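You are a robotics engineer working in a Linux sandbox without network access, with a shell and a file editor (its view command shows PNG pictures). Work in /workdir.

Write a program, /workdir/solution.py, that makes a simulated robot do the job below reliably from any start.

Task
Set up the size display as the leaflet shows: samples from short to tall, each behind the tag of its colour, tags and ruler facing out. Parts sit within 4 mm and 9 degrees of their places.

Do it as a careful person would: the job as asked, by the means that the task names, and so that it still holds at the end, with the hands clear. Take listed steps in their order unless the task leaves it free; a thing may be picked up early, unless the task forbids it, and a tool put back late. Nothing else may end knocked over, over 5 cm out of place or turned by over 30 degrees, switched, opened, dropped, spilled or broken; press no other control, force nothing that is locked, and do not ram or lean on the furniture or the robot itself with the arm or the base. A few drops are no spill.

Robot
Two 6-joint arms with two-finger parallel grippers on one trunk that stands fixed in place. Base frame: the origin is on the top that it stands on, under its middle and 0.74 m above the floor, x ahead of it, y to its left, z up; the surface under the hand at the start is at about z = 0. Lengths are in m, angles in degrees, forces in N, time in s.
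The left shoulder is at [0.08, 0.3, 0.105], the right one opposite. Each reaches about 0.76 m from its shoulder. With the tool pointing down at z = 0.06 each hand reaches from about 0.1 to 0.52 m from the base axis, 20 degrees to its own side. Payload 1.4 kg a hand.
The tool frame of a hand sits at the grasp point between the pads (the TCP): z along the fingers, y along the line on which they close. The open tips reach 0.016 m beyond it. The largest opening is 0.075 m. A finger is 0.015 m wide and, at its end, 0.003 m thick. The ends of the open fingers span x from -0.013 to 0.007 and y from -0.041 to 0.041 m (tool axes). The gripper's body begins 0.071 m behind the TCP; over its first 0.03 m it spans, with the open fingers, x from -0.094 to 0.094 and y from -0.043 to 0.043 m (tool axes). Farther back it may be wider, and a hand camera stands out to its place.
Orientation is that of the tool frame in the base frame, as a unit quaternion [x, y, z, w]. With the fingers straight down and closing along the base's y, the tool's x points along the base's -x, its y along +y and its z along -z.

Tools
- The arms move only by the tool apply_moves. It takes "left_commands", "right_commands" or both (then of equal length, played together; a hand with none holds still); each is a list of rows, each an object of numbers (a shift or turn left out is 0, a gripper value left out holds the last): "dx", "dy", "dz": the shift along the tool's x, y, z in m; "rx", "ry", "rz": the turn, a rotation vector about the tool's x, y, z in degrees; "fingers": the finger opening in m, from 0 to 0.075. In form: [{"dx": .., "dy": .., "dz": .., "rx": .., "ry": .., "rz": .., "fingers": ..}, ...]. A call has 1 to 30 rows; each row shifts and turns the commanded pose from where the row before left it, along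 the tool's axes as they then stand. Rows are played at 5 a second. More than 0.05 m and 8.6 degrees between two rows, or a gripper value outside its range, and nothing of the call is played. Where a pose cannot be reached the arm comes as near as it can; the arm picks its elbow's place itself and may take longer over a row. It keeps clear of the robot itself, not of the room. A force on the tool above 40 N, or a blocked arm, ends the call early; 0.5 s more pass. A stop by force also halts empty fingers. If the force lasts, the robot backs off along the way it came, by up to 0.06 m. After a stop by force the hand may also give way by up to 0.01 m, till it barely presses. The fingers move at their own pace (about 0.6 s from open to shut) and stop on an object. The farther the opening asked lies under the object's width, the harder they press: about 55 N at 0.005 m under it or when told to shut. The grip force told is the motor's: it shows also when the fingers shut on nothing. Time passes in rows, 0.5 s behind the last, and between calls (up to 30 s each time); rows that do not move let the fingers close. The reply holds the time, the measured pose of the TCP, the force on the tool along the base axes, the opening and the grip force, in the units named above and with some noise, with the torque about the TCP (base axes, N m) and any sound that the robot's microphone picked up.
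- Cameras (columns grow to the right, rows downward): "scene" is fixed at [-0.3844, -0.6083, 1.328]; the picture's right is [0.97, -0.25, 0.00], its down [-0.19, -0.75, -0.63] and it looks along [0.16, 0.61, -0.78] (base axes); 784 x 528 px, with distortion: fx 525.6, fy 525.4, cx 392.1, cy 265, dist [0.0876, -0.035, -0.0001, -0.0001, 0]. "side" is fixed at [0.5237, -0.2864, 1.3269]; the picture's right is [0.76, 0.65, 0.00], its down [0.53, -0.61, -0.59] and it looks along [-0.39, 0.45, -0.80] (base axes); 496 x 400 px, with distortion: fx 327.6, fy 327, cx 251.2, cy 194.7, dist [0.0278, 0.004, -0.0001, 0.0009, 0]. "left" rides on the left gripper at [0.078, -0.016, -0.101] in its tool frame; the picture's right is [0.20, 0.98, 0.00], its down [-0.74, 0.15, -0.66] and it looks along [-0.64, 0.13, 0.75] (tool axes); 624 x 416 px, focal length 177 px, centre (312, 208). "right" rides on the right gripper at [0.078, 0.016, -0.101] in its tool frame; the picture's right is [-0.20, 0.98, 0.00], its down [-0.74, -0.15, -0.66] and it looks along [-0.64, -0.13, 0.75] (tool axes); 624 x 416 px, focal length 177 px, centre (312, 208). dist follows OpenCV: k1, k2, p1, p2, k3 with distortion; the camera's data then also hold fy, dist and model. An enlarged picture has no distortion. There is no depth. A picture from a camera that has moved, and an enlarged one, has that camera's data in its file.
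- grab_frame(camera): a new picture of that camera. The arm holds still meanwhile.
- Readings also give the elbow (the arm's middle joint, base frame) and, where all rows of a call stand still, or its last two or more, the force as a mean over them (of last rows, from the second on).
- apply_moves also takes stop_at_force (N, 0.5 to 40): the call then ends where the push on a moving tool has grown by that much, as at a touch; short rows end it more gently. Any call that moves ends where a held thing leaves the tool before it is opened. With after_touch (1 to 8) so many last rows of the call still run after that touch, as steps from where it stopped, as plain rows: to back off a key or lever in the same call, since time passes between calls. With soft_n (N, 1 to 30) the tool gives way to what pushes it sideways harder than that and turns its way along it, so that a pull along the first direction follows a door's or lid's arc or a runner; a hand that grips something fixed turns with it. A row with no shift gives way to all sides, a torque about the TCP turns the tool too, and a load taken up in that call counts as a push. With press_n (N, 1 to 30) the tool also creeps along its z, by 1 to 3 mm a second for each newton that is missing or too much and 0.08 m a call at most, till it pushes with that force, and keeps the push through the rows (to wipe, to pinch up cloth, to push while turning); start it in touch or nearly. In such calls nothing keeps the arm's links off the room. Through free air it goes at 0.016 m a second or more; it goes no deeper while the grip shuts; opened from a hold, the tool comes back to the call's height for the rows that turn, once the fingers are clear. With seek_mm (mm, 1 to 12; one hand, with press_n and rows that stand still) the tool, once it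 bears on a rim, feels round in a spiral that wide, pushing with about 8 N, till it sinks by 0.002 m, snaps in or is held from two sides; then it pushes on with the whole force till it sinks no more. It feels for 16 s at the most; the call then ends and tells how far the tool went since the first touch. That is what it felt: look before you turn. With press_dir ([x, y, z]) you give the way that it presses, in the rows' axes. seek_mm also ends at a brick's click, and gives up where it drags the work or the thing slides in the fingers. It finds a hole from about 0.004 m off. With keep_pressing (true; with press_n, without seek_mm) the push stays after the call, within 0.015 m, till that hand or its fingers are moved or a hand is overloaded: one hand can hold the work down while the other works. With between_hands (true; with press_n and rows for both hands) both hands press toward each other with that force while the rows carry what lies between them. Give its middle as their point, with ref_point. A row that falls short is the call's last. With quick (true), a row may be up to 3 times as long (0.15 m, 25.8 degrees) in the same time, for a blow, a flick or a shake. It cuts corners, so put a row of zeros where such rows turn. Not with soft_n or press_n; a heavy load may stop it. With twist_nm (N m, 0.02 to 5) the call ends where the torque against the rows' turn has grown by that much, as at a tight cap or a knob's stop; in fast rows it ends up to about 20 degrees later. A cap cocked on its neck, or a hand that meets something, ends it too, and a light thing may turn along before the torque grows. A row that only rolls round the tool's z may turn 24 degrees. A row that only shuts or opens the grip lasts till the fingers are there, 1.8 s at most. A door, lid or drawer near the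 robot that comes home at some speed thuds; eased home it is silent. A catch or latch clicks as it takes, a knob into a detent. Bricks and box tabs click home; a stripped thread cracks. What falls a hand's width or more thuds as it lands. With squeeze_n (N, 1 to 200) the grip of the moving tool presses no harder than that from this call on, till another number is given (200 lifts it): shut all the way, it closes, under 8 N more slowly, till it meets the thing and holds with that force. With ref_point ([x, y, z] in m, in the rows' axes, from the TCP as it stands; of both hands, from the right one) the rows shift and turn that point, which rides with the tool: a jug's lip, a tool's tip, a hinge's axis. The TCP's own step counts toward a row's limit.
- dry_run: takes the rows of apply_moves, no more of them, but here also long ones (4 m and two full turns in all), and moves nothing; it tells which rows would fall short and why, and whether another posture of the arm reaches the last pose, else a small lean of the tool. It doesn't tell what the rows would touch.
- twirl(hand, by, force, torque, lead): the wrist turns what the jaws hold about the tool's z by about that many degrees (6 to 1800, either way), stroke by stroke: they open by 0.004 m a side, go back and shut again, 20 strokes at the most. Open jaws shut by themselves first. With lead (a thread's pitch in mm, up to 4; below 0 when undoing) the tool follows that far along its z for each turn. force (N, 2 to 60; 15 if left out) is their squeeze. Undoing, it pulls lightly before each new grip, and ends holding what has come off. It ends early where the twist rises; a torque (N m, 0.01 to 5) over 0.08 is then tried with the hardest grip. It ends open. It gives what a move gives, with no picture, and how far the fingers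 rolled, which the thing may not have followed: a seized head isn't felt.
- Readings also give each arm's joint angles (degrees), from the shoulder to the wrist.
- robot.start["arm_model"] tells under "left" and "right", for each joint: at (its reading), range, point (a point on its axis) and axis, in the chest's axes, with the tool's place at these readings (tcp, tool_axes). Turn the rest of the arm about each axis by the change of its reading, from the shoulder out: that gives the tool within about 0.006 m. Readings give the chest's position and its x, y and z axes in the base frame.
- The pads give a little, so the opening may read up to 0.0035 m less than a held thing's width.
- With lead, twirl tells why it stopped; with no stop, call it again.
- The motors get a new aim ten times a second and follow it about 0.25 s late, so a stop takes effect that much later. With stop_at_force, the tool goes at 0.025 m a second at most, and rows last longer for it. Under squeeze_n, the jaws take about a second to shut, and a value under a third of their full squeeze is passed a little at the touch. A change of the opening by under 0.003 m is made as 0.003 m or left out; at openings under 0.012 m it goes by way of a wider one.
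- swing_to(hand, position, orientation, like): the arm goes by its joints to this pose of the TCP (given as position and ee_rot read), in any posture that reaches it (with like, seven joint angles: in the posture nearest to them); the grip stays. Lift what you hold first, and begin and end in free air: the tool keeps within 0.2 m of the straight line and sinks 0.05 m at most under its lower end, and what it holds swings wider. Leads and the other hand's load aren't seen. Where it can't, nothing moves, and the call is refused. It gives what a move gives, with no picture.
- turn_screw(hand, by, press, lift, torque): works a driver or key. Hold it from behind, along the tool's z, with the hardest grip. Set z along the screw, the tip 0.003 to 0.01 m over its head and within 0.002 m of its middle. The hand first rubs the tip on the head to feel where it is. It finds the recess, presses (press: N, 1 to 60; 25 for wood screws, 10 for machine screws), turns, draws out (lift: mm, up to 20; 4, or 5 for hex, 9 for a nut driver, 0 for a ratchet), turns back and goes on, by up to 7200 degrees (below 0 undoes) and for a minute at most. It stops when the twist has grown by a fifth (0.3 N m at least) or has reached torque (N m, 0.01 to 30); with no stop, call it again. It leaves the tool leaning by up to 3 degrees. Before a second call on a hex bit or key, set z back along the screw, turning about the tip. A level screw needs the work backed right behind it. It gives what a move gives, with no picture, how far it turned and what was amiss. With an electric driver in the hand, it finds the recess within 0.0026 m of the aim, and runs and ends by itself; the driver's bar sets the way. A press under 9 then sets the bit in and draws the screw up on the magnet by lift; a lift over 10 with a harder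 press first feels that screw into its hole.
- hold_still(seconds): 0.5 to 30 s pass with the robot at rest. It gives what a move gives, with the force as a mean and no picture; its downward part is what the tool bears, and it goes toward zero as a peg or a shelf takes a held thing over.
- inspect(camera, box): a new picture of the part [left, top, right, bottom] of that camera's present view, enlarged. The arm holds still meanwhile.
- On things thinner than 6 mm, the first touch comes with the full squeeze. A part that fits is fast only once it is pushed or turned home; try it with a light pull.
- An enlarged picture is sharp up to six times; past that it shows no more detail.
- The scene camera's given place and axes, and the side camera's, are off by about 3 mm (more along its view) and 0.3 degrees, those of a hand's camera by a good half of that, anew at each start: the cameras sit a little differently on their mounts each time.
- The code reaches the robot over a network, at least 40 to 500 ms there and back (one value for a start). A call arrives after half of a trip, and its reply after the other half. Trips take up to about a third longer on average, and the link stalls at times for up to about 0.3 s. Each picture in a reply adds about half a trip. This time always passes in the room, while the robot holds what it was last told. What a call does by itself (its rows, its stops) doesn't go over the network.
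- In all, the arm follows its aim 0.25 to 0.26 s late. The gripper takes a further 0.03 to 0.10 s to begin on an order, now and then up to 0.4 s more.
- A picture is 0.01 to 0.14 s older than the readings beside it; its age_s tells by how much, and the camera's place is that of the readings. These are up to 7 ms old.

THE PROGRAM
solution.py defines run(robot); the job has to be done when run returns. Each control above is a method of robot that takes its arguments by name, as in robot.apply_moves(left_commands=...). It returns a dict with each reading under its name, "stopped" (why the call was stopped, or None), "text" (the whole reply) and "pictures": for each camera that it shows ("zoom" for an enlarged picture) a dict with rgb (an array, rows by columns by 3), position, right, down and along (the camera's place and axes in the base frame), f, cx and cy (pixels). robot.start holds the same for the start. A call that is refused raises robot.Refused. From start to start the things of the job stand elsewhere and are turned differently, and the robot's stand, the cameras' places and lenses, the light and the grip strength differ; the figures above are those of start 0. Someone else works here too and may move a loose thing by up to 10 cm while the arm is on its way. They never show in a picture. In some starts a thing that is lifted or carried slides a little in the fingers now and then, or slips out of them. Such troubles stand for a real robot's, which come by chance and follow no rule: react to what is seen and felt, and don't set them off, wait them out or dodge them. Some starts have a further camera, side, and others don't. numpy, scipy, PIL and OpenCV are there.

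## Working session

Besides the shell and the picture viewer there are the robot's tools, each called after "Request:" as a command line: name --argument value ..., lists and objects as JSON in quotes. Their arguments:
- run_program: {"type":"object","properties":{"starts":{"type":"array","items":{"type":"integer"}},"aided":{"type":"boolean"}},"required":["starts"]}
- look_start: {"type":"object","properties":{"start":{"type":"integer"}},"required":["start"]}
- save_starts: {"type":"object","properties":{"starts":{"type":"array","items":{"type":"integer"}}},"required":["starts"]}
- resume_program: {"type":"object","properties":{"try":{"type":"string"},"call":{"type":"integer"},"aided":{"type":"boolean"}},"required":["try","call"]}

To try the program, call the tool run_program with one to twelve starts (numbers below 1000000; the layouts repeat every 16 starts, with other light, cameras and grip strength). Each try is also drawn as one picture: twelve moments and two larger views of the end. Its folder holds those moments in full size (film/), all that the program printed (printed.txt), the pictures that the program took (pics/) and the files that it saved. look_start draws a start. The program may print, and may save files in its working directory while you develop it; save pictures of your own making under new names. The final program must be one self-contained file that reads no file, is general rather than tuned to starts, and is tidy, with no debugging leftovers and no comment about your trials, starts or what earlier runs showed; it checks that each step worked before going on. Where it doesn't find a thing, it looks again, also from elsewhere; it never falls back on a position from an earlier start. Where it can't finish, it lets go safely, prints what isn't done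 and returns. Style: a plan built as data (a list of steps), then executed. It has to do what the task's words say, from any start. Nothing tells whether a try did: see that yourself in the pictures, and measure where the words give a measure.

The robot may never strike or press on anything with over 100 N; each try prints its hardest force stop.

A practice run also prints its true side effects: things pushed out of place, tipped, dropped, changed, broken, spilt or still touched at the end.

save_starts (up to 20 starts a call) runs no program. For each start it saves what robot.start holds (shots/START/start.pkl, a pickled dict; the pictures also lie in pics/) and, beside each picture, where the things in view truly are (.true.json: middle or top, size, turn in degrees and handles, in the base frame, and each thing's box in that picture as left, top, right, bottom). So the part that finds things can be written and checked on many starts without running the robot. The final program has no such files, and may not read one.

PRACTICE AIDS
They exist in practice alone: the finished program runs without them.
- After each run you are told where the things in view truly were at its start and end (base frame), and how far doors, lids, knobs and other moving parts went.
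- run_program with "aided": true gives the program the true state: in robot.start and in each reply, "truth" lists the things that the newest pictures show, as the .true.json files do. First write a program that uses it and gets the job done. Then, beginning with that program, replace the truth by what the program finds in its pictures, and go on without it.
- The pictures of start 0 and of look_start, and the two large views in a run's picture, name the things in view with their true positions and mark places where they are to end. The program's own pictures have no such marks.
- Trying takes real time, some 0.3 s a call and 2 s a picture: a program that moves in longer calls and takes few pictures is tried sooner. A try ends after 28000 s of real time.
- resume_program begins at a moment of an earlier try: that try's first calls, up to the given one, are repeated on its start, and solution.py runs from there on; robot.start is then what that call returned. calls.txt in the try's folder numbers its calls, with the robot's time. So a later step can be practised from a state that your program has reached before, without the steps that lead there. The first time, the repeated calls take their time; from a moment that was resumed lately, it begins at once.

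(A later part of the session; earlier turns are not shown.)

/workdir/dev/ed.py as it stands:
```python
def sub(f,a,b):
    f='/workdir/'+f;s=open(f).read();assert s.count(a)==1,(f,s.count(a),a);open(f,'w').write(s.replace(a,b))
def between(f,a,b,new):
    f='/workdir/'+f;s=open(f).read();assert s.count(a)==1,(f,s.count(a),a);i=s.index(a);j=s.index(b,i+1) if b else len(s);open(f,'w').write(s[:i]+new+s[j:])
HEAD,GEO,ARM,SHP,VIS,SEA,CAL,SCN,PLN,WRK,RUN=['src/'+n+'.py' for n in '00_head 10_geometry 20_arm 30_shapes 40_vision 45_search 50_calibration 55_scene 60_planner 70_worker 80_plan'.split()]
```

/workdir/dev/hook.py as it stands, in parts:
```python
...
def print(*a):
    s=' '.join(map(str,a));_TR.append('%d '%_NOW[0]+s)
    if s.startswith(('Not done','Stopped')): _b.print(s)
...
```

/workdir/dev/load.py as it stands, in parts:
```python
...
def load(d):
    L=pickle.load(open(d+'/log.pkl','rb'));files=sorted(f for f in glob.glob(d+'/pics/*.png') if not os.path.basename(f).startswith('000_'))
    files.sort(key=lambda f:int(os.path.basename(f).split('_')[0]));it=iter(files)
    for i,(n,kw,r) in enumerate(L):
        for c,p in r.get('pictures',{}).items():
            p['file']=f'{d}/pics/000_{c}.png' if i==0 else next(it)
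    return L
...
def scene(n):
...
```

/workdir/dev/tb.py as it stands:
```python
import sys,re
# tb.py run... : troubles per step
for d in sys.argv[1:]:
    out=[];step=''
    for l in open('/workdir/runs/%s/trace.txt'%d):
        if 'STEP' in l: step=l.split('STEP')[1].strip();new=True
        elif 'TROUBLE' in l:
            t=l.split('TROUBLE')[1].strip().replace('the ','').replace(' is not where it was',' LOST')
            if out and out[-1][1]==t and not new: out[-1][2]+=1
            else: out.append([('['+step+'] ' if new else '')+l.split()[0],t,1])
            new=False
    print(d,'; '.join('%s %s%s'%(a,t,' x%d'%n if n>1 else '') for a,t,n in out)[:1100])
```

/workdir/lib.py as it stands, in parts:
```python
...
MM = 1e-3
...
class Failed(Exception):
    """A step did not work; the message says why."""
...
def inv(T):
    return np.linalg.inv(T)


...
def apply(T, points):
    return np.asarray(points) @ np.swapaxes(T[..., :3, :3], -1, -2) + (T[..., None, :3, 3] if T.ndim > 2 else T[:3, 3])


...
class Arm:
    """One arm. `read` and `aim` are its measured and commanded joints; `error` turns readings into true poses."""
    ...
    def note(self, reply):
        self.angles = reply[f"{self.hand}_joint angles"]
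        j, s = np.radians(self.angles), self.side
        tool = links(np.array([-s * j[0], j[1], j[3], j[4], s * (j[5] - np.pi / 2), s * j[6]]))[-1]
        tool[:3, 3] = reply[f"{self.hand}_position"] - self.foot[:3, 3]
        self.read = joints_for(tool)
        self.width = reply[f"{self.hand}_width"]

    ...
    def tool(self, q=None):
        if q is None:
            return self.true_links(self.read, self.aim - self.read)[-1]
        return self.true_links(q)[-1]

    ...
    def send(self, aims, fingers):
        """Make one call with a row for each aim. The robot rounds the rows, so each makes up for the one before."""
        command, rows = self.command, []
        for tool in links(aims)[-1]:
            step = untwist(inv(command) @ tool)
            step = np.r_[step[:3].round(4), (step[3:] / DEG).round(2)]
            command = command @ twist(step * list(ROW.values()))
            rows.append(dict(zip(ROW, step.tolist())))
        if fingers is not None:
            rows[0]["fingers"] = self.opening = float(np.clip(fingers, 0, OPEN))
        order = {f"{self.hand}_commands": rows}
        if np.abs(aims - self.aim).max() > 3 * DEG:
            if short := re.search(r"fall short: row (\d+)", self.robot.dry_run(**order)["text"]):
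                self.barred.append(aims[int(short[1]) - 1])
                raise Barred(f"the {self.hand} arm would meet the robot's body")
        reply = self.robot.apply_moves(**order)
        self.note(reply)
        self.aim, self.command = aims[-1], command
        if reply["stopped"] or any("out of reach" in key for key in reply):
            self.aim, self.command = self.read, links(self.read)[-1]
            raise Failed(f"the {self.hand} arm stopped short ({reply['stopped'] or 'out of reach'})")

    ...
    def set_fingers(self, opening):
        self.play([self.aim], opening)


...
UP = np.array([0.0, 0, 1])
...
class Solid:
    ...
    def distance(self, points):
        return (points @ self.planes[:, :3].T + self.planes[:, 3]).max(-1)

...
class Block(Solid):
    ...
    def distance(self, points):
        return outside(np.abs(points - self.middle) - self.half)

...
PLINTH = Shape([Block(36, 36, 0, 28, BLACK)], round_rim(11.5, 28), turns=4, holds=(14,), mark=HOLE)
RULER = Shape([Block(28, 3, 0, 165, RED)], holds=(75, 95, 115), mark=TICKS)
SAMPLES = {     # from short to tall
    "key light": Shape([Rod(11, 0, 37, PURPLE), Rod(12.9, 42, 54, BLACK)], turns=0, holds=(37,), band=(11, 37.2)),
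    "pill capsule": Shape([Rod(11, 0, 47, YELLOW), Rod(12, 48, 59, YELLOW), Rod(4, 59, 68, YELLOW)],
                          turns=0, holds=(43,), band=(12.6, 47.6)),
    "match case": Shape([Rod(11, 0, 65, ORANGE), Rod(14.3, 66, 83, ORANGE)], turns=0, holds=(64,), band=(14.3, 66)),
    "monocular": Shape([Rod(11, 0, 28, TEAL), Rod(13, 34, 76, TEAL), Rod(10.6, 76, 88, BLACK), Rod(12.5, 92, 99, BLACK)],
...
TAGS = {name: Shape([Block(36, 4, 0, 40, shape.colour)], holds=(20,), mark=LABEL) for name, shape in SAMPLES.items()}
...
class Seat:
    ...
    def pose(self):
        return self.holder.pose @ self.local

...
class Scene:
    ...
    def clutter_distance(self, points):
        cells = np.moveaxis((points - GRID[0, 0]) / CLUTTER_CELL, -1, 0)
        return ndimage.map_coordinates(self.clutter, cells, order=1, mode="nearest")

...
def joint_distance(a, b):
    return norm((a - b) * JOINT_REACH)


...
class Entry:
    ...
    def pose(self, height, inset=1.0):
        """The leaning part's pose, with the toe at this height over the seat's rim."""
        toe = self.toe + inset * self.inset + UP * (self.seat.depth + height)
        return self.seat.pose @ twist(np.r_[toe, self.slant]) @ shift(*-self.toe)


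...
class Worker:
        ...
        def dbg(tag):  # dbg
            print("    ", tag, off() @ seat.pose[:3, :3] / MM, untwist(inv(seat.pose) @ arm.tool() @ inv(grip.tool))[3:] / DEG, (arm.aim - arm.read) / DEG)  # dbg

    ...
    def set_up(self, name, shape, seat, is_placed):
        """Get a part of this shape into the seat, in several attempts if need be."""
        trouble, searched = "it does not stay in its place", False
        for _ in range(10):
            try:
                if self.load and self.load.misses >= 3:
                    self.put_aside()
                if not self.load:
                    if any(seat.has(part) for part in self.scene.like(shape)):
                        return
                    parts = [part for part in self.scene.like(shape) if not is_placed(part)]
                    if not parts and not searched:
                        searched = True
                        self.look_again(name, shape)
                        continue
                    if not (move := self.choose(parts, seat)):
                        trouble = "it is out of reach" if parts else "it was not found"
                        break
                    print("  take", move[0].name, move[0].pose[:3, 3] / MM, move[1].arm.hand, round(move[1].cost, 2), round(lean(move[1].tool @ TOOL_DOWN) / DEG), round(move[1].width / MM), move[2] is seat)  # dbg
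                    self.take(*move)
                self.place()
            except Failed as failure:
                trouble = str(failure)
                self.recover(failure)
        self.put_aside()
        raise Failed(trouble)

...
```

```bash
cd /workdir; cat src/40_vision.py src/45_search.py
```

```text
# ---------------------------------------------------------------- pictures

LOOKS = [   # hue in degrees, saturation, value
    (WOOD, (32, 52), (0.16, 0.6), (70, 999)), (WOOD, (32, 85), (0.07, 0.4), (200, 999)),
    (GREEN, (88, 185), (0.07, 0.36), (70, 999)), (BROWN, (8, 32), (0.1, 0.58), (35, 180)),
    (DARK, (0, 359.99), (0, 0.5), (0, 72)), (GREY, (0, 359.99), (0, 0.12), (50, 999)),
    (DUSK, (28, 44), (0.3, 0.68), (0, 90)),
    (RED, (335, 14), (0.48, 1), (35, 999)), (ORANGE, (12, 29), (0.55, 1), (55, 999)),
    (YELLOW, (34, 64), (0.56, 1), (55, 999)), (TEAL, (100, 198), (0.22, 1), (20, 999)),
    (TEAL, (55, 170), (0.15, 1), (20, 115)), (BLUE, (205, 248), (0.33, 1), (25, 999)),
    (PURPLE, (255, 350), (0.14, 0.75), (25, 999))]
BLANK = {"rgb": np.zeros((416, 624, 3), np.uint8), "f": 177.0, "cx": 312.0, "cy": 208.0}


def colours_of(rgb, gains):
    """What each pixel of a picture looks like."""
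    balanced = np.where(rgb < 250, np.minimum(rgb * gains, 255), 255).astype(np.float32)
    hue, saturation, value = cv2.split(cv2.cvtColor(cv2.GaussianBlur(balanced, (0, 0), 0.7), cv2.COLOR_RGB2HSV))
    bits = np.zeros(hue.shape, np.uint16)
    for colour, (first, last), (palest, fullest), (darkest, brightest) in LOOKS:
        bits[((hue - first) % 360 <= (last - first) % 360) & (saturation >= palest) & (saturation <= fullest)
             & (value >= darkest) & (value <= brightest)] |= colour
    pen = np.ones((11, 11), np.uint8)
    pale = ((saturation < 0.15) & (value > 110)).astype(np.uint8)
    sheet = cv2.morphologyEx(cv2.morphologyEx(pale, cv2.MORPH_CLOSE, pen), cv2.MORPH_OPEN, pen) > 0
    ink = sheet & (cv2.morphologyEx(value, cv2.MORPH_BLACKHAT, pen) > 0.1 * value)
    printed = sheet & (cv2.blur(ink.astype(np.float32), (25, 25)) > 0.02)
    return np.where(printed, bits & ~np.uint16(WOOD) | PRINT, bits)


def whiteness(pictures):
    """The gains that make the pale things in these pictures (wall, paper) grey."""
    pixels = np.vstack([rgb[::6, ::6].reshape(-1, 3) for rgb in pictures]).astype(float)
    pixels = pixels[(pixels.max(1) > 90) & (pixels.max(1) < 250)]
    gains = np.ones(3)
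    for spread in (0.3, 0.18, 0.12):
        balanced = pixels * gains
        pale = np.median((pixels / pixels.mean(1, keepdims=True))[np.ptp(balanced, axis=1) < spread * balanced.max(1)], 0)
        gains = 1 / pale
    return gains


class View:
    """A picture from a hand's camera, with the arm's state when it was taken."""

    def __init__(self, arm, picture=BLANK, q=None):
        self.arm, self.q, self.pull, self.width = arm, arm.read if q is None else q, arm.aim - arm.read, arm.width
        self.rgb, self.f, self.centre = picture["rgb"], picture["f"], np.array([picture["cx"], picture["cy"]])
        self.size = np.array(self.rgb.shape[1::-1])
        self.locate()

    @cached_property
    def colours(self):
        return colours_of(self.rgb, self.arm.gains)

    def locate(self):
        """Work out where the camera was, and the pieces of the robot that may stand in its way."""
        upper, _, _, self.tool = self.arm.true_links(self.q, self.pull)
        self.camera = self.tool @ self.arm.mount()
        self.blinds = [(finger, self.tool @ shift(y=s * self.width / 2)) for s, finger in FINGERS.items()]
        self.blinds += [(BODY, self.tool), (UPPER_ARM.solids[0], upper), (SHOULDER.solids[0], standing(*upper[:2, 3], self.q[0], upper[Z, 3]))]
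        self.__dict__.pop("looks", None)

    def project(self, points, camera=None):
        camera = self.camera if camera is None else camera
        x, y, z = np.moveaxis(np.tensordot(points - camera[:3, 3], camera[:3, :3], 1), -1, 0)
        ahead = z > 0.01
        scale = self.f / np.maximum(z, 0.01)
        return np.stack([np.where(ahead, side * scale + middle, -1e4) for side, middle in zip((x, y), self.centre)], -1)

    def inside(self, uv, border=0):
        return ((uv > border) & (uv < self.size - border)).all(-1)

    def at(self, image, uv):
        u, v = (np.clip(uv[..., k], 0, self.size[k] - 1).astype(int) for k in (0, 1))
        return image.take(v * self.size[0] + u)

    @cached_property
    def looks(self):
        """The colours of the pixels, all marked SEEN, but none where the robot covers them or on the border."""
        covered = np.zeros(self.rgb.shape[:2], np.uint8)
        for solid, frame in self.blinds:
            uv = self.project(apply(frame, solid.wires))
            if self.inside(uv, -5000).any():
                cv2.fillConvexPoly(covered, cv2.convexHull(uv[self.inside(uv, -5000)].astype(np.int32)), 1)
        clear = ndimage.maximum_filter(covered, int(0.05 * self.f) | 1) == 0
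        return np.pad(((self.colours | SEEN) * clear)[1:-1, 1:-1], 1)

    def shows(self, points):
        return self.at(self.looks, self.project(points))

    def hidden(self, points, things, margin=2 * MM):
        eye = self.camera[:3, 3]
        points = points + 2.5 * margin * unit(eye - points)
        hidden = np.zeros(len(points), bool)
        for solid, frame in self.blinds:
            back = inv(frame)
            hidden |= solid.hides(apply(back, eye), apply(back, points), 2.5 * MM)
        for thing in things:
            hidden |= thing.hides(eye, points, margin)
        return hidden

    def find_edges(self, shape, pose, reach, things, lenient=False):
        """Where the shape's edges really lie, sought up to `reach` pixels across them; if lenient, also where they glare.

        Gives for each edge point in sight its offset in pixels (NaN where none is found), and how
        that offset changes with a twist of the pose.
        """
        points, along, out, colours = shape.edges(apply(inv(pose), self.camera[:3, 3]))
        uv = self.project(apply(pose, points))
        keep = self.inside(uv, 4)
        keep[keep] = ~self.hidden(apply(pose, points[keep]), things)
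        if not keep.any():
            return np.zeros(0), np.zeros((0, 6))
        points, along, out, colours, uv = points[keep], along[keep], out[keep], colours[keep], uv[keep]
        slopes = np.stack([self.project(apply(pose, points + 1e-5 * axis)) - uv for axis in np.eye(3)], -1) / 1e-5
        tangent = unit(np.einsum("nij,nj->ni", slopes, along))
        normal = tangent[:, ::-1] * [1, -1]
        normal *= np.where(np.einsum("ni,nij,nj->n", normal, slopes, out) < 0, -1, 1)[:, None]
        steps = np.arange(-reach - 4, reach + 4.01, 0.5)
        line = uv[:, None] + normal[:, None] * steps[:, None]
        profile = sum(cv2.remap(self.rgb, (line + side * tangent[:, None] - 0.5).astype(np.float32), None,
                                cv2.INTER_LINEAR, borderMode=cv2.BORDER_REPLICATE).astype(np.float32) for side in (-1, 0, 1))
        change = ndimage.gaussian_filter1d(profile / 3, 1.6, axis=1, order=1) * 2
        rim = colours[:, None] == 0
        strength = np.where(rim, np.maximum(change.mean(-1), 0), norm(change))
        own = ndimage.uniform_filter1d((self.at(self.colours, line) & colours[:, None] > 0).astype(float), 5, axis=1)
        fitting = np.where(rim, 1, np.maximum(np.roll(own, 5, 1) * (1 - 0.75 * np.roll(own, -5, 1)), 0.14 * lenient))
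        peaks = (strength >= np.roll(strength, 1, 1)) & (strength > np.roll(strength, -1, 1)) & (np.abs(steps) <= reach)
        score = peaks * fitting * np.sqrt(strength) * (strength > 2) * np.exp(-(steps / reach) ** 2) * self.inside(line, 2)
        rows, best = np.arange(len(uv)), np.clip(score.argmax(1), 1, len(steps) - 2)
        before, top, after = (strength[rows, best + k] for k in (-1, 0, 1))
        offsets = steps[best] + 0.25 * (before - after) / np.minimum(before - 2 * top + after, -1e-6)
        pull = np.einsum("ni,nij->nj", normal, slopes)
        return np.where(score[rows, best] > 0.3, offsets, np.nan), np.hstack([pull, np.cross(points, pull)])


def zoom(arm, box):
    return View(arm, arm.robot.inspect(camera=arm.hand, box=[int(edge) for edge in box])["pictures"]["zoom"])


def look(arm, points=None):
    """A new view from the arm's camera: all of it, or the part around these points, enlarged."""
    if points is None:
        return View(arm, arm.robot.grab_frame(camera=arm.hand)["pictures"][arm.hand])
    whole = View(arm)
    uv = np.clip(whole.project(points), 0, whole.size)
    size = 2 * np.ceil(np.clip((np.ptp(uv, axis=0) + 12) / [6, 4], 20, 104).max()) * np.array([3, 2])
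    corner = np.clip((uv.min(0) + uv.max(0) - size) // 2, 0, whole.size - size)
    return zoom(arm, (*corner, *corner + size))


@dataclass
class Fit:
    pose: np.ndarray
    sought: int             # how many of the shape's edge points are in sight
    count: int              # how many of them lie on edges of the pictures
    knowledge: np.ndarray = None    # what the pictures tell of the pose's twist, as an inverse covariance

    @property
    def support(self):
        return self.count / max(self.sought, 1)


def fit(shape, views, pose, spread, things=(), reach=8 * MM, slack=0.0, lenient=False):
    """Move the pose till the shape's edges lie on those in the views.

    `spread` is how far off it is likely to be (a twist's covariance, or its six standard deviations), `reach`
    how far edges are sought at first, and `slack` how well the views agree with each other.
    """
    anchor = pose
    prior = np.diag(1 / np.square(spread)) if np.ndim(spread) == 1 else inv(spread)
    for shrink in (1, 0.7, 0.45, 0.25, 0.12, 0.0):
        offsets, slopes, widths = [], [], []
        for view in views:
            scale = view.f / norm(pose[:3, 3] - view.camera[:3, 3])
            pixels = max(2.5, (reach * shrink + 1.5 * slack) * scale)
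            found, slope = view.find_edges(shape, pose, min(pixels, 70), things, lenient)
            offsets.append(found), slopes.append(slope), widths.append(np.full(len(found), pixels / 4))
        offsets, slopes, widths = np.concatenate(offsets), np.vstack(slopes), np.concatenate(widths)
        sought, found = len(offsets), np.isfinite(offsets)
        offsets, slopes, widths = offsets[found], slopes[found], widths[found]
        step, away = np.zeros(6), untwist(inv(anchor) @ pose)
        for softness in (3, 2, 1.4, 1, 1):
            misfit = offsets - slopes @ step
            weights = 1 / (1 + (misfit / (softness * widths)) ** 2) ** 2 / (2 * widths) ** 2
            knowledge = slopes.T * weights @ slopes
            step = np.linalg.solve(knowledge + prior, slopes.T @ (weights * offsets) - prior @ away)
        pose = pose @ twist(step)
    return Fit(pose, sought, int((np.abs(offsets - slopes @ step) < 2 * widths).sum()), knowledge)


def best_of(fits, bonus):
    """The fit that the pictures bear out best; the first, which is the expected one, gets a bonus."""
    return max(fits, key=lambda seen: seen.count * seen.support ** 2 * (bonus if seen is fits[0] else 1))
# ---------------------------------------------------------------- finding things

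CELL = 5 * MM
GRID = np.stack(np.meshgrid(np.arange(-0.05, 0.78, CELL), np.arange(-1.2, 1.2, CELL), [0.0], indexing="ij"), -1)[:, :, 0]


def tally(views, points, colour):
    """How many views show the colour at each point, and how many have the point in sight."""
    shown = np.array([view.shows(points) for view in views])
    return [np.count_nonzero(shown & wanted, axis=0) for wanted in (colour, SEEN)]


def votes(views, points, colour):
    agree, asked = tally(views, points, colour)
    return agree / (asked + 1)


def matches(maps, template, yaws):
    """How well a template (a function of x and y, with a layer for each map) matches at each cell and yaw."""
    span = np.arange(-60, 61) * CELL
    offsets = np.stack(np.meshgrid(span, span, indexing="ij"), -1)
    return np.stack([sum(cv2.filter2D(image.astype(np.float32), -1, layer, borderType=cv2.BORDER_CONSTANT) for image, layer
                         in zip(maps, template(*np.moveaxis(offsets @ turn(Z, yaw)[:2, :2], -1, 0)))) for yaw in yaws], -1)


def best_match(scores, yaws):
    i, j, k = np.unravel_index(scores.argmax(), scores.shape)
    return standing(*GRID[i, j, :2], yaws[k])


def best_oblong(image, shape):
    """Where the top of a block covers most of a map over GRID, with least of it around."""
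    def template(x, y):
        beyond = np.maximum(np.abs(x) - shape.solids[0].half[X], np.abs(y) - shape.solids[0].half[Y])
        inner, ring = beyond < 0, (beyond >= 0) & (beyond < 0.025)
        return [inner / inner.sum() - 0.6 * ring / ring.sum()]

    yaws = np.arange(0, 180, 3) * DEG
    return best_match(matches([image], template, yaws), yaws)


def best_views(views, shape, pose, things, count=6):
    """The views that show most of a thing at this pose."""
    points = apply(pose, (shape.corners[::3] + shape.corners.mean(0)) / 2)
    worth = []
    for view in views:
        seen = view.shows(points) > 0
        if seen.any():
            seen &= ~view.hidden(points, things)
        ray = points[0] - view.camera[:3, 3]
        slant = min(norm(unit(ray)[:2]), 0.55) ** 2     # from straight above, things glare and their sides fade
        worth.append(seen.mean() ** 2 * np.sqrt(view.f) / norm(ray) * slant)
    return [views[k] for k in np.argsort(worth)[::-1][:count] if worth[k] > 0]


def sliding(pose, along, yaw, up=0.3 * MM, tilt=0.1 * DEG):
    """The covariance of the twist of a thing that may have slid and turned on a level top."""
    return spread_in(shift(*-pose[:3, 3]) @ pose, [along, along, up, tilt, tilt, yaw])


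def settle(shape, views, pose, things, reach=10 * MM, yaw=10 * DEG, loose=False):
    """Fit a thing that rests near this pose to the views that show it best; if loose, its height and lean are less certain."""
    views = best_views(views, shape, pose, things)
    if not views:
        return Fit(pose, 0, 0)
    play = (2.5 * MM, 1.5 * DEG) if loose else ()
    return fit(shape, views, pose, sliding(pose, reach, yaw, *play), things, reach, slack=2 * MM)


def borne_out(shape, views, pose, things):
    """The fit at this very pose, given that each view may be a little off by itself."""
    fits = [fit(shape, [view], pose, [1.5 * MM] * 3 + [0.7 * DEG] * 3, things, 3 * MM, lenient=True)
            for view in best_views(views, shape, pose, things)]
    return Fit(pose, sum(seen.sought for seen in fits), sum(seen.count for seen in fits))


def relief(things, points):
    """The height of whatever stands at the places of these points."""
    heights = np.zeros(points.shape[:-1])
    for thing in things:
        levels = apply(thing.pose, thing.shape.corners)[:, Z]
        heights = np.maximum(heights, levels.max() * (thing.distance(points * [1, 1, 0] + UP * levels.mean()) < 0))
    return heights


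def search(shape, views, rest, things, allowed, tries=5):
    """Fits of a thing that rests in this way on one of the allowed cells, the best first."""
    body = apply(rest, np.vstack([solid.corners for solid in shape.solids if solid.colour == shape.colour]))
    rest = shift(*-body.mean(0)[:2]) @ rest
    low, high = body[:, Z].min(), body[:, Z].max()
    ground, scores = GRID + UP * relief(things, GRID)[..., None], []
    allowed = allowed & (ground[..., Z] < BOARD.height + 5 * MM)
    for colour in (DARK, DARK | GREY) if shape.colour == BLACK else (shape.colour,):
        image = np.zeros(allowed.shape)
        image[allowed] = np.mean([votes(views, ground[allowed] + UP * (low + t * (high - low)), colour) for t in (0.3, 0.55, 0.8)], 0)
        about = ndimage.uniform_filter(image, 17) / (ndimage.uniform_filter(allowed * 1.0, 17) + 1e-6)
        scores.append(ndimage.gaussian_filter(image, 1) - about * (1.5 if colour & DARK else 0.5))
    image = np.max(scores, axis=0)
    peaks = (image == ndimage.maximum_filter(image, 7)) & (image > 0.06) & allowed
    for thing in things:
        peaks[peaks] = thing.distance(ground[peaks] + UP * (low + high) / 2) > 1 * MM
    yaws = np.arange(0, 360, 30) if lying(rest) else np.arange(0, 360 // shape.turns, 30) if shape.turns else [0]
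    fits = []
    for x, y, z in ground[peaks][np.argsort(-image[peaks])[:tries]]:
        fits.append(max((settle(shape, views, standing(x, y, yaw * DEG, z) @ rest, things,
                                yaw=15 * DEG if len(yaws) > 1 else 1e-4, loose=lying(rest)) for yaw in yaws), key=merit))
    return sorted(fits, key=merit, reverse=True)


def tumbles(shape, views, middle, things, count=12000):
    """The poses that best match the views' colours, out of many in which a part may have landed near a point."""
    turned = twist(np.pad(Rotation.random(count, random_state=RANDOM).as_rotvec(), ((0, 0), (3, 0))))
    turned[::2] = turn(Z, RANDOM.uniform(-np.pi, np.pi, count // 2)) @ RANDOM.choice(rests(shape), count // 2)
    turned[:, :3, 3] = RANDOM.normal(middle, 8 * MM + 0.2 * shape.height, (count, 3)) - turned[:, :3, :3] @ shape.middle
    skin = apply(turned, shape.skin)
    near = [thing for thing in things if thing.distance(middle) < 0.1]
    poses = shift(z=(relief(near, skin) - skin[..., Z]).max(1)) @ turned
    shares = [votes(views, apply(poses, 0.8 * solid.corners + 0.2 * solid.corners.mean(0)), solid.colour).mean(1) for solid in shape.solids]
    worth, best = np.average(shares, 0, [np.ptp(solid.corners[:, Z]) for solid in shape.solids]), []
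    for kind in (0, 1):
        best += list(poses[kind::2][np.argsort(-worth[kind::2])[:10]])
    return best


def float_fit(shape, views, pose, things):
    """Fit a part that may lean on something, so that nothing is known of how it rests."""
    for reach in (12 * MM, 6 * MM):
        spread = spread_in(shift(*-apply(pose, shape.middle)) @ pose, [reach] * 3 + [20 * reach] * 3)
        pose = fit(shape, views, pose, spread, things, reach, slack=1.5 * MM, lenient=reach < 10 * MM).pose
    return pose


def right_way_round(shape, views, pose, expected, things):
    """Of the poses with this outline, the one in which the part's mark shows or, failing that, the one nearest to the expected."""
    def evidence(view, pose):
        shades = []
        for points in (apply(pose, mark.light), apply(pose, mark.dark)):
            points = points[(view.shows(points) > 0) & ~view.hidden(points, things, 0.3 * MM)]
            if len(points) < 4 or unit(view.camera[:3, 3] - points[0]) @ pose[:3, :3] @ mark.out < 0.3:
                return 0.0
            shades.append(view.at(view.rgb.min(-1), view.project(points)).mean() + 8)
        return np.clip(np.log(shades[0] / shades[1]) / np.log(mark.ratio) - 1, -1, 1)

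    def worth(pose):
        foot = shape.corners[shape.corners[:, Z] < 1 * MM]
        return sum(evidence(view, pose) for view in views) - 2 * norm(apply(pose, foot) - apply(expected, foot)).mean()

    mark = shape.mark
    return max([pose] + [pose @ shape.turned(axis, np.pi) for axis in (X, Y, Z)], key=worth) if mark else pose


def rests(shape):
    """The ways in which a part may have come to rest: standing, or lying on its side."""
    radius = (shape.solids[0].corners[:, Y].max() + shape.corners[:, Y].max()) / 2
    return [np.eye(4), turn(X, np.pi / 2) @ shift(y=radius)]


def merit(seen):
    return seen.support * seen.count / (seen.count + 15)


def find_leaflets(views, things):
    """A leaflet is a leaning sheet of print with none beside, above or below it."""
    heights = np.array([-0.03, 0.03, 0.09, 0.15, 0.21, 0.26, 0.33])      # along the sheet
    levels = apply(LEAFLET_LEAN, UP * heights[:, None])

    def template(x, y):
        for height, (_, back, _) in zip(heights, levels):
            line = np.abs(y - back) < CELL
            sheet, beside = line & (np.abs(x) < 0.2), line & (np.abs(x) > 0.22) & (np.abs(x) < 0.27)
            yield (sheet / sheet.sum() - 0.7 * beside / beside.sum()) / 5 if 0 < height < 0.297 else -0.3 * sheet / sheet.sum()

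    yaws, found = np.arange(-102, -77, 3) * DEG, []
    scores = matches([votes(views, GRID + UP * z, PRINT) for z in levels[:, Z]], template, yaws)
    while scores.max() > 0.35:
        pose = best_match(scores, yaws)
        scores[norm(GRID - pose[:3, 3]) < 0.35] = 0
        rough = [settle(LEAFLET, views, pose @ LEAFLET_LEAN @ shift(x), things, 50 * MM, 4 * DEG) for x in (0, -0.07, 0.07, -0.14, 0.14)]
        seen = max((settle(LEAFLET, views, seen.pose, things, 25 * MM, 4 * DEG) for seen in rough), key=merit)
        print("  leaflet", seen.pose[:2, 3] / MM, round(heading(seen.pose) / DEG), round(seen.support, 2), seen.count)  # dbg
        if seen.support > 0.42:
            found.append(Thing("leaflet", LEAFLET, seen.pose, berth=8 * MM))
    return found
```

```bash
cd /workdir/dev; export OMP_NUM_THREADS=1; cat > e1.py <<'EOF'
from ed import *
sub(ARM,'''        reply = self.robot.apply_moves(**order)
        self.note(reply)
''','''        try:
            reply = self.robot.apply_moves(**order)
        except self.robot.Refused as refusal:
            raise Failed(f"a move of the {self.hand} arm was refused ({refusal})") from refusal
        self.note(reply)
''')
sub(WRK,'for _ in range(10):\n            try:\n                if self.load and self.load.misses','for _ in range(12):\n            try:\n                if self.load and self.load.misses')
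sub(RUN,'except Failed as failure:\n        print(f"Stopped','except (Failed, robot.Refused) as failure:\n        print(f"Stopped')
EOF
PYTHONPATH=. python3 e1.py
cat > ../build.py <<'EOF'
#!/usr/bin/env python3
"""build.py [dev-file ...]: lib.py = src/*; solution.py = src/* + dev files, or without dev files the tidy final file"""
import glob,sys,re
src='\n\n'.join(open(f).read() for f in sorted(glob.glob('/workdir/src/*.py')))
open('/workdir/lib.py','w').write(src)
if sys.argv[1:]:
    out=src+''.join('\n\n'+open(f).read() for f in sys.argv[1:])
else:
    out=re.sub(r'\n        def dbg.*\n.*# dbg\n','',src)
    out=''.join(l for l in out.splitlines(True) if not l.rstrip().endswith('# dbg'))
compile(out,'solution.py','exec')
open('/workdir/solution.py','w').write(out)
print(out.count('\n'),'lines')
EOF
cat > drop.py <<'EOF'
_R=np.random.default_rng();_TODO=[];_ARMED=[None]
_place=Worker.place;_travel=Arm.travel;_survey=Worker.survey
def _sv(w):
    global _R
    _survey(w)
    _R=np.random.default_rng(int(abs(w.scene.board.pose[0,3])*1e6))
    _TODO[:]=[(PLINTH,int(_R.integers(0,5))),(list(SAMPLES.values())[_R.integers(0,5)],0),(([RULER]+list(TAGS.values()))[_R.integers(0,6)],0)]
_SEEN={}
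def _pl(w):
    sh=w.load.part.shape;k=_SEEN[id(sh)]=_SEEN.get(id(sh),-1)+1
    if any(s is sh and n==k for s,n in _TODO): _ARMED[0]=w
    try: _place(w)
    finally: _ARMED[0]=None
def _tr(arm,waypoints,fingers=None):
    if _ARMED[0]:
        w=_ARMED[0];_ARMED[0]=None
        corners=np.vstack([arm.read,waypoints]);s=np.r_[0,np.cumsum(joint_distance(corners[1:],corners[:-1]))]
        ts=np.linspace(0.1,0.85,30)*s[-1]
        qs=np.stack([np.interp(ts,s,j) for j in corners.T],-1)
        P=arm.tool(qs)@inv(w.load.grip.tool)
        mid=apply(P,[w.load.part.shape.middle])[:,0]*[1,1,0]+UP*0.01
        room=np.min([t.distance(mid) for t in w.scene.things]+[w.scene.clutter_distance(mid)],0)
        k=np.argmax(np.minimum(room,0.05)+_R.uniform(0,0.01,30));t=ts[k]
        _travel(arm,np.vstack([corners[1:][s[1:]<t],qs[k]]))
        print('  DROP',w.load.part.name,P[k,:3,3]/MM,round(room[k]/MM))
        arm.set_fingers(arm.width+0.012);arm.set_fingers(0)
        raise Failed('test drop')
    _travel(arm,waypoints,fingers)
Worker.survey=_sv;Worker.place=_pl;Arm.travel=_tr
EOF
cd ..; python3 build.py; grep -n "dbg\|print(" solution.py; python3 build.py dev/hook.py dev/drop.py
```

```text
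2107 lines
2104:        print(f"Stopped, as {failure}.")
2107:            print(f"Not done: {step.what}, as {troubles.get(step, 'the work did not get that far')}.")
2218 lines
```

Request:
run_program --starts '[130,132,134,136,139,140,141]' --aided true

```text
start 130: the program ran to its end; ended at 1441 s after 833 calls; force stops 0; side effects: size ruler is still touched; picture: runs/025_start130/film.png
truly, at the start (base frame, m): display board middle [0.374, 0.176, 0.014], turned 87.0 degrees; short ruler middle [0.257, 0.329, 0.087], turned -88.0 degrees; plinth middle [0.152, 0.174, 0.014], turned 48.0 degrees; key light middle [0.477, 0.031, 0.027], turned -130.0 degrees; size tag middle [0.263, 0.12, 0.032], turned -88.0 degrees; plinth middle [0.329, 0.488, 0.014], turned 97.0 degrees; pill capsule middle [0.178, 0.064, 0.034], turned 22.0 degrees; size tag middle [0.256, 0.279, 0.032], turned -88.0 degrees; plinth middle [0.418, 0.46, 0.014], turned 125.0 degrees; match case middle [0.197, -0.068, 0.042], turned 7.0 degrees; size tag middle [0.265, 0.068, 0.032], turned -88.0 degrees; plinth middle [0.238, 0.405, 0.014], turned -54.0 degrees; monocular middle [0.503, -0.108, 0.05], turned -122.0 degrees; size tag middle [0.258, 0.226, 0.032], turned -88.0 degrees; plinth middle [0.569, 0.477, 0.014], turned -90.0 degrees; penlight middle [0.355, -0.045, 0.066], turned -90.0 degrees
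truly, at the end (base frame, m): display board middle [0.374, 0.176, 0.014], turned 87.0 degrees; short ruler middle [0.344, 0.175, 0.064], turned 75.0 degrees; plinth middle [0.358, 0.251, 0.034], turned 177.0 degrees; key light middle [0.35, 0.092, 0.057], turned -180.0 degrees; size tag middle [0.262, 0.121, 0.032], turned -88.0 degrees; plinth middle [0.35, 0.092, 0.034], turned 87.0 degrees; pill capsule middle [0.352, 0.145, 0.064], turned -41.0 degrees; size tag middle [0.256, 0.279, 0.032], turned -88.0 degrees; plinth middle [0.353, 0.145, 0.034], turned 88.0 degrees; match case middle [0.356, 0.198, 0.072], turned -1.0 degrees; size tag middle [0.265, 0.068, 0.032], turned -88.0 degrees; plinth middle [0.356, 0.198, 0.034], turned -92.0 degrees; monocular middle [0.357, 0.251, 0.08], turned -50.0 degrees; size tag middle [0.258, 0.226, 0.032], turned -88.0 degrees; plinth middle [0.36, 0.303, 0.034], turned -3.0 degrees; penlight middle [0.36, 0.303, 0.091], turned -19.0 degrees
Stopped, as the left arm has no clear way.
Not done: ruler, as there is no room to set the ruler down.
Not done: key light's tag, as the work did not get that far.
Not done: pill capsule's tag, as the work did not get that far.
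Not done: match case's tag, as the work did not get that far.
Not done: monocular's tag, as the work did not get that far.
Not done: penlight's tag, as the work did not get that far.
troubles 897

start 132: the program ran to its end; ended at 1964 s after 1165 calls; force stops 0; side effects: none; picture: runs/025_start132/film.png
truly, at the start (base frame, m): display board middle [0.375, 0.28, 0.014], turned -91.0 degrees; short ruler middle [0.24, 0.423, 0.087], turned -88.0 degrees; plinth middle [0.339, 0.585, 0.014], turned 21.0 degrees; key light middle [0.366, -0.066, 0.027], turned 58.0 degrees; size tag middle [0.245, 0.214, 0.032], turned -88.0 degrees; plinth middle [0.438, 0.592, 0.014], turned 155.0 degrees; pill capsule middle [0.092, 0.107, 0.034], turned 40.0 degrees; size tag middle [0.24, 0.373, 0.032], turned -88.0 degrees; plinth middle [0.463, 0.701, 0.014], turned -8.0 degrees; match case middle [0.133, 0.232, 0.042], turned 118.0 degrees; size tag middle [0.246, 0.161, 0.032], turned -88.0 degrees; plinth middle [0.189, 0.666, 0.014], turned -58.0 degrees; monocular middle [0.295, -0.083, 0.05], turned -75.0 degrees; size tag middle [0.242, 0.32, 0.032], turned -88.0 degrees; plinth middle [0.477, 0.511, 0.014], turned -129.0 degrees; penlight middle [0.328, 0.064, 0.066], turned -81.0 degrees
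truly, at the end (base frame, m): display board middle [0.375, 0.28, 0.014], turned -91.0 degrees; short ruler middle [0.399, 0.415, 0.09], turned -91.0 degrees; plinth middle [0.396, 0.311, 0.034], turned 179.0 degrees; key light middle [0.396, 0.364, 0.057], turned 133.0 degrees; size tag middle [0.336, 0.364, 0.036], turned -91.0 degrees; plinth middle [0.395, 0.258, 0.034], turned -1.0 degrees; pill capsule middle [0.396, 0.312, 0.064], turned 121.0 degrees; size tag middle [0.336, 0.311, 0.036], turned -91.0 degrees; plinth middle [0.393, 0.152, 0.034], turned 180.0 degrees; match case middle [0.395, 0.258, 0.072], turned 12.0 degrees; size tag middle [0.335, 0.258, 0.036], turned -91.0 degrees; plinth middle [0.395, 0.364, 0.034], turned -1.0 degrees; monocular middle [0.393, 0.205, 0.08], turned -135.0 degrees; size tag middle [0.334, 0.206, 0.036], turned -90.0 degrees; plinth middle [0.394, 0.205, 0.034], turned 89.0 degrees; penlight middle [0.393, 0.152, 0.091], turned -83.0 degrees
troubles 4

start 134: the program ran to its end; ended at 819 s after 528 calls; force stops 0; side effects: size sample1 is still touched; size sample1 does not stay where it was left; picture: runs/025_start134/film.png
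truly, at the start (base frame, m): display board middle [0.44, 0.294, 0.014], turned -99.0 degrees; short ruler middle [0.312, 0.39, 0.087], turned -88.0 degrees; plinth middle [0.275, 0.694, 0.014], turned -135.0 degrees; key light middle [0.305, -0.073, 0.027], turned 106.0 degrees; size tag middle [0.316, 0.181, 0.032], turned -88.0 degrees; plinth middle [0.088, 0.453, 0.014], turned 157.0 degrees; pill capsule middle [0.486, -0.031, 0.034], turned 30.0 degrees; size tag middle [0.311, 0.34, 0.032], turned -88.0 degrees; plinth middle [0.373, 0.53, 0.014], turned 1.0 degrees; match case middle [0.229, 0.161, 0.042], turned 37.0 degrees; size tag middle [0.317, 0.128, 0.032], turned -88.0 degrees; plinth middle [0.559, 0.563, 0.014], turned -91.0 degrees; monocular middle [0.095, 0.084, 0.05], turned 61.0 degrees; size tag middle [0.313, 0.287, 0.032], turned -88.0 degrees; plinth middle [0.349, 0.605, 0.014], turned -159.0 degrees; penlight middle [0.34, 0.054, 0.066], turned -87.0 degrees
truly, at the end (base frame, m): display board middle [0.44, 0.294, 0.014], turned -99.0 degrees; short ruler middle [0.312, 0.39, 0.087], turned -88.0 degrees; plinth middle [0.472, 0.375, 0.034], turned -99.0 degrees; key light middle [0.471, 0.375, 0.057], turned -159.0 degrees; size tag middle [0.316, 0.181, 0.032], turned -88.0 degrees; plinth middle [0.448, 0.218, 0.034], turned -99.0 degrees; pill capsule middle [0.49, -0.034, 0.056], turned 30.0 degrees; size tag middle [0.311, 0.34, 0.032], turned -88.0 degrees; plinth middle [0.465, 0.322, 0.034], turned -9.0 degrees; match case middle [0.229, 0.161, 0.042], turned 37.0 degrees; size tag middle [0.317, 0.128, 0.032], turned -88.0 degrees; plinth middle [0.44, 0.166, 0.034], turned 171.0 degrees; monocular middle [0.095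, 0.084, 0.05], turned 61.0 degrees; plinth middle [0.456, 0.27, 0.034], turned 81.0 degrees; penlight middle [0.34, 0.054, 0.066], turned -87.0 degrees; backdrop panel middle [0.473, -0.195, 0.059], turned -90.0 degrees
solution.py:1394: RuntimeWarning: invalid value encountered in cast
  counts = (joint_distance(a, b) / (9 * MM)).astype(int) + 2
    return bound(*args, **kwds)
ValueError: negative dimensions are not allowed

troubles 1

start 136: the program ran to its end; ended at 2061 s after 1222 calls; force stops 0; side effects: none; picture: runs/025_start136/film.png
truly, at the start (base frame, m): display board middle [0.458, 0.353, 0.014], turned 87.0 degrees; short ruler middle [0.236, 0.507, 0.087], turned -87.0 degrees; plinth middle [0.418, 0.603, 0.014], turned 145.0 degrees; key light middle [0.119, 0.183, 0.027], turned 114.0 degrees; size tag middle [0.245, 0.298, 0.032], turned -87.0 degrees; plinth middle [0.204, 0.577, 0.014], turned 21.0 degrees; pill capsule middle [0.503, 0.044, 0.034], turned -57.0 degrees; size tag middle [0.237, 0.457, 0.032], turned -87.0 degrees; plinth middle [0.129, 0.409, 0.014], turned -72.0 degrees; match case middle [0.32, 0.38, 0.042], turned 100.0 degrees; size tag middle [0.247, 0.245, 0.032], turned -87.0 degrees; plinth middle [0.283, 0.671, 0.014], turned 145.0 degrees; monocular middle [0.185, 0.141, 0.05], turned -122.0 degrees; plinth middle [0.378, 0.801, 0.014], turned -116.0 degrees; penlight middle [0.352, 0.145, 0.066], turned -92.0 degrees; light box base middle [0.415, -0.33, 0.078], turned -90.0 degrees
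truly, at the end (base frame, m): display board middle [0.458, 0.353, 0.014], turned 87.0 degrees; short ruler middle [0.43, 0.219, 0.091], turned 86.0 degrees; plinth middle [0.432, 0.27, 0.034], turned 87.0 degrees; key light middle [0.432, 0.27, 0.057], turned 80.0 degrees; size tag middle [0.492, 0.267, 0.036], turned 87.0 degrees; plinth middle [0.441, 0.429, 0.034], turned 87.0 degrees; pill capsule middle [0.435, 0.323, 0.064], turned -3.0 degrees; size tag middle [0.496, 0.319, 0.036], turned 86.0 degrees; plinth middle [0.445, 0.482, 0.034], turned -93.0 degrees; match case middle [0.439, 0.376, 0.072], turned 7.0 degrees; size tag middle [0.498, 0.371, 0.036], turned 86.0 degrees; plinth middle [0.435, 0.323, 0.034], turned 177.0 degrees; monocular middle [0.441, 0.429, 0.08], turned 43.0 degrees; size tag middle [0.502, 0.424, 0.036], turned 87.0 degrees; plinth middle [0.439, 0.376, 0.034], turned -93.0 degrees; penlight middle [0.444, 0.482, 0.091], turned -50.0 degrees
troubles 11

start 139: the program ran to its end; ended at 1531 s after 1076 calls; force stops 0; side effects: none; picture: runs/025_start139/film.png
truly, at the start (base frame, m): display board middle [0.364, 0.0, 0.014], turned -93.0 degrees; short ruler middle [0.24, 0.141, 0.087], turned -92.0 degrees; plinth middle [0.141, 0.009, 0.014], turned 127.0 degrees; key light middle [0.256, -0.376, 0.027], turned 38.0 degrees; size tag middle [0.233, -0.067, 0.032], turned -92.0 degrees; plinth middle [0.512, 0.307, 0.014], turned 142.0 degrees; pill capsule middle [0.469, -0.294, 0.034], turned 166.0 degrees; size tag middle [0.237, 0.091, 0.032], turned -92.0 degrees; plinth middle [0.414, 0.258, 0.014], turned -98.0 degrees; match case middle [0.144, -0.067, 0.042], turned -97.0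 degrees; size tag middle [0.231, -0.12, 0.032], turned -92.0 degrees; plinth middle [0.213, 0.318, 0.014], turned -86.0 degrees; monocular middle [0.143, -0.177, 0.05], turned -109.0 degrees; size tag middle [0.236, 0.039, 0.032], turned -92.0 degrees; plinth middle [0.48, -0.031, 0.014], turned -85.0 degrees; penlight middle [0.355, -0.245, 0.066], turned -90.0 degrees
truly, at the end (base frame, m): display board middle [0.364, 0.0, 0.014], turned -93.0 degrees; short ruler middle [0.272, 0.05, 0.002], turned 179.0 degrees; plinth middle [0.378, -0.128, 0.034], turned 87.0 degrees; key light middle [0.388, 0.083, 0.057], turned -174.0 degrees; size tag middle [0.328, 0.087, 0.036], turned -92.0 degrees; plinth middle [0.385, 0.03, 0.034], turned 87.0 degrees; pill capsule middle [0.385, 0.031, 0.064], turned -166.0 degrees; size tag middle [0.325, 0.033, 0.036], turned -93.0 degrees; plinth middle [0.388, 0.083, 0.034], turned -93.0 degrees; match case middle [0.382, -0.023, 0.072], turned -114.0 degrees; size tag middle [0.323, -0.02, 0.036], turned -93.0 degrees; plinth middle [0.38, -0.075, 0.034], turned 87.0 degrees; monocular middle [0.38, -0.076, 0.08], turned -35.0 degrees; size tag middle [0.321, -0.072, 0.036], turned -92.0 degrees; plinth middle [0.383, -0.023, 0.034], turned -2.0 degrees; penlight middle [0.378, -0.128, 0.091], turned 104.0 degrees
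Not done: ruler, as it is out of reach.
troubles 3

start 140: the program ran to its end; ended at 2173 s after 1309 calls; force stops 0; side effects: none; picture: runs/025_start140/film.png
truly, at the start (base frame, m): display board middle [0.33, 0.052, 0.014], turned -83.0 degrees; short ruler middle [0.209, 0.182, 0.087], turned -90.0 degrees; plinth middle [0.458, 0.277, 0.014], turned -162.0 degrees; key light middle [0.496, -0.254, 0.027], turned 88.0 degrees; size tag middle [0.207, -0.027, 0.032], turned -90.0 degrees; plinth middle [0.318, 0.31, 0.014], turned -147.0 degrees; pill capsule middle [0.142, -0.065, 0.034], turned 112.0 degrees; size tag middle [0.207, 0.132, 0.032], turned -90.0 degrees; plinth middle [0.091, 0.067, 0.014], turned 64.0 degrees; match case middle [0.087, -0.055, 0.042], turned -2.0 degrees; size tag middle [0.207, -0.08, 0.032], turned -90.0 degrees; plinth middle [0.156, 0.294, 0.014], turned 72.0 degrees; monocular middle [0.173, -0.207, 0.05], turned 13.0 degrees; size tag middle [0.207, 0.079, 0.032], turned -90.0 degrees; plinth middle [0.282, 0.415, 0.014], turned 13.0 degrees; penlight middle [0.305, -0.195, 0.066], turned -90.0 degrees
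truly, at the end (base frame, m): display board middle [0.33, 0.052, 0.014], turned -83.0 degrees; short ruler middle [0.333, 0.188, 0.091], turned -82.0 degrees; plinth middle [0.358, -0.02, 0.034], turned -173.0 degrees; key light middle [0.339, 0.138, 0.057], turned 127.0 degrees; size tag middle [0.279, 0.131, 0.036], turned -83.0 degrees; plinth middle [0.339, 0.138, 0.034], turned -83.0 degrees; pill capsule middle [0.344, 0.087, 0.064], turned 28.0 degrees; size tag middle [0.286, 0.078, 0.036], turned -83.0 degrees; plinth middle [0.352, 0.033, 0.034], turned 7.0 degrees; match case middle [0.352, 0.033, 0.072], turned -161.0 degrees; size tag middle [0.293, 0.026, 0.036], turned -83.0 degrees; plinth middle [0.365, -0.072, 0.034], turned -173.0 degrees; monocular middle [0.357, -0.02, 0.08], turned -146.0 degrees; size tag middle [0.299, -0.027, 0.036], turned 96.0 degrees; plinth middle [0.345, 0.087, 0.034], turned 7.0 degrees; penlight middle [0.365, -0.073, 0.091], turned -39.0 degrees
troubles 7

start 141: the program ran to its end; ended at 1367 s after 954 calls; force stops 0; side effects: size tag2 is still touched; picture: runs/025_start141/film.png
truly, at the start (base frame, m): display board middle [0.411, 0.255, 0.014], turned -92.0 degrees; short ruler middle [0.257, 0.415, 0.087], turned -90.0 degrees; plinth middle [0.387, 0.541, 0.014], turned 50.0 degrees; key light middle [0.272, -0.066, 0.027], turned -146.0 degrees; size tag middle [0.255, 0.206, 0.032], turned -90.0 degrees; plinth middle [0.4, 0.458, 0.014], turned 146.0 degrees; pill capsule middle [0.315, 0.295, 0.034], turned 74.0 degrees; size tag middle [0.255, 0.365, 0.032], turned -90.0 degrees; plinth middle [0.186, 0.394, 0.014], turned -20.0 degrees; match case middle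 [0.191, 0.177, 0.042], turned 142.0 degrees; size tag middle [0.255, 0.153, 0.032], turned -90.0 degrees; plinth middle [0.333, 0.628, 0.014], turned 71.0 degrees; monocular middle [0.28, 0.087, 0.05], turned 76.0 degrees; size tag middle [0.255, 0.312, 0.032], turned -90.0 degrees; plinth middle [0.212, 0.507, 0.014], turned 20.0 degrees; penlight middle [0.355, 0.055, 0.066], turned -90.0 degrees
truly, at the end (base frame, m): display board middle [0.411, 0.255, 0.014], turned -92.0 degrees; short ruler middle [0.434, 0.389, 0.091], turned -92.0 degrees; plinth middle [0.431, 0.286, 0.034], turned -2.0 degrees; key light middle [0.432, 0.34, 0.057], turned -133.0 degrees; size tag middle [0.373, 0.341, 0.036], turned -93.0 degrees; plinth middle [0.43, 0.233, 0.034], turned -2.0 degrees; pill capsule middle [0.43, 0.286, 0.064], turned 12.0 degrees; size tag middle [0.371, 0.288, 0.036], turned -92.0 degrees; plinth middle [0.426, 0.127, 0.034], turned -92.0 degrees; match case middle [0.429, 0.234, 0.072], turned -168.0 degrees; size tag middle [0.153, 0.439, 0.26], turned -119.0 degrees; plinth middle [0.428, 0.181, 0.034], turned 178.0 degrees; monocular middle [0.428, 0.181, 0.08], turned 119.0 degrees; size tag middle [0.25, 0.312, 0.032], turned -90.0 degrees; plinth middle [0.433, 0.34, 0.034], turned 88.0 degrees; penlight middle [0.426, 0.127, 0.091], turned -107.0 degrees
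Not done: match case's tag, as there is no room to set the match case's tag down.
Not done: monocular's tag, as the work did not get that far.
Not done: penlight's tag, as the work did not get that far.
troubles 1148
```

```bash
cd /workdir/dev; python3 tb.py 025_start130 025_start132 025_start134 025_start136 025_start139 025_start140 025_start141 | cut -c1-900
```

```text
025_start130 [plinth 3] 359 plinth did not go in; [plinth 4] 410 test drop; [match case] 610 test drop; [ruler] 781 test drop; 827 left arm has no clear way x3; 829 there is no room to set ruler in x2; 829 there is no room to set ruler down x97; 829 there is no room to set ruler in x2; 829 there is no room to set ruler down x97; 829 there is no room to set ruler in x2; 829 there is no room to set ruler down x97; 829 there is no room to set ruler in x2; 829 there is no room to set ruler down x97; 829 there is no room to set ruler in x2; 829 there is no room to set ruler down x97; 829 there is no room to set ruler in x2; 829 there is no room to set ruler down x97; 829 there is no room to set ruler in x2; 829 there is no room to set ruler down x97; 829 there is no room to set ruler in x2; 829 there is no room to set ruler down x97; 829 there is no room to set ruler in x2; 829 there is no ro
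025_start132 [plinth 2] 317 test drop; [pill capsule] 569 test drop; [match case's tag] 922 test drop; [monocular's tag] 1088 monocular's tag did not go in
025_start134 [plinth 4] 356 test drop
025_start136 [plinth 1] 207 plinth LOST; [plinth 2] 296 test drop; [plinth 4] 438 plinth did not go in; [plinth 5] 479 left arm would meet robot's body x2; 495 left arm has no way past robot's body; 499 left arm stopped short (out of reach); [pill capsule] 602 left arm stopped short (stopped in row 8 (left hand): held thing left tool; commanded pose is now measured one); [monocular] 728 test drop; [key light's tag] 908 test drop; [key light's tag] 1141 key light's tag did not go in
025_start139 [plinth 2] 310 test drop; [penlight] 689 test drop; [ruler] 789 test drop
025_start140 [plinth 1] 283 test drop; [plinth 2] 377 plinth did not go in; [match case] 641 test drop; [ruler] 844 ruler did not go in; [monocular's tag] 1024 test drop; 1123 monocular's tag did not go in x2
025_start141 [plinth 1] 263 test drop; [match case] 585 test drop; [match case's tag] 878 test drop; 924 there is no room to set match case's tag down x3; 927 there is no room to set match case's tag in x6; 934 there is no room to set match case's tag down x121; 934 there is no room to set match case's tag in x6; 937 there is no room to set match case's tag down x121; 937 there is no room to set match case's tag in x6; 938 there is no room to set match case's tag down x121; 938 there is no room to set match case's tag in x6; 938 there is no room to set match case's tag down x121; 938 there is no room to set match case's tag in x6; 938 there is no room to set match case's tag down x121; 938 there is no room to set match case's tag in x6; 938 there is no room to set match case's tag down x121; 938 there is no room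 to set match case's tag in x6; 938 there is no room to set match case's tag 
```

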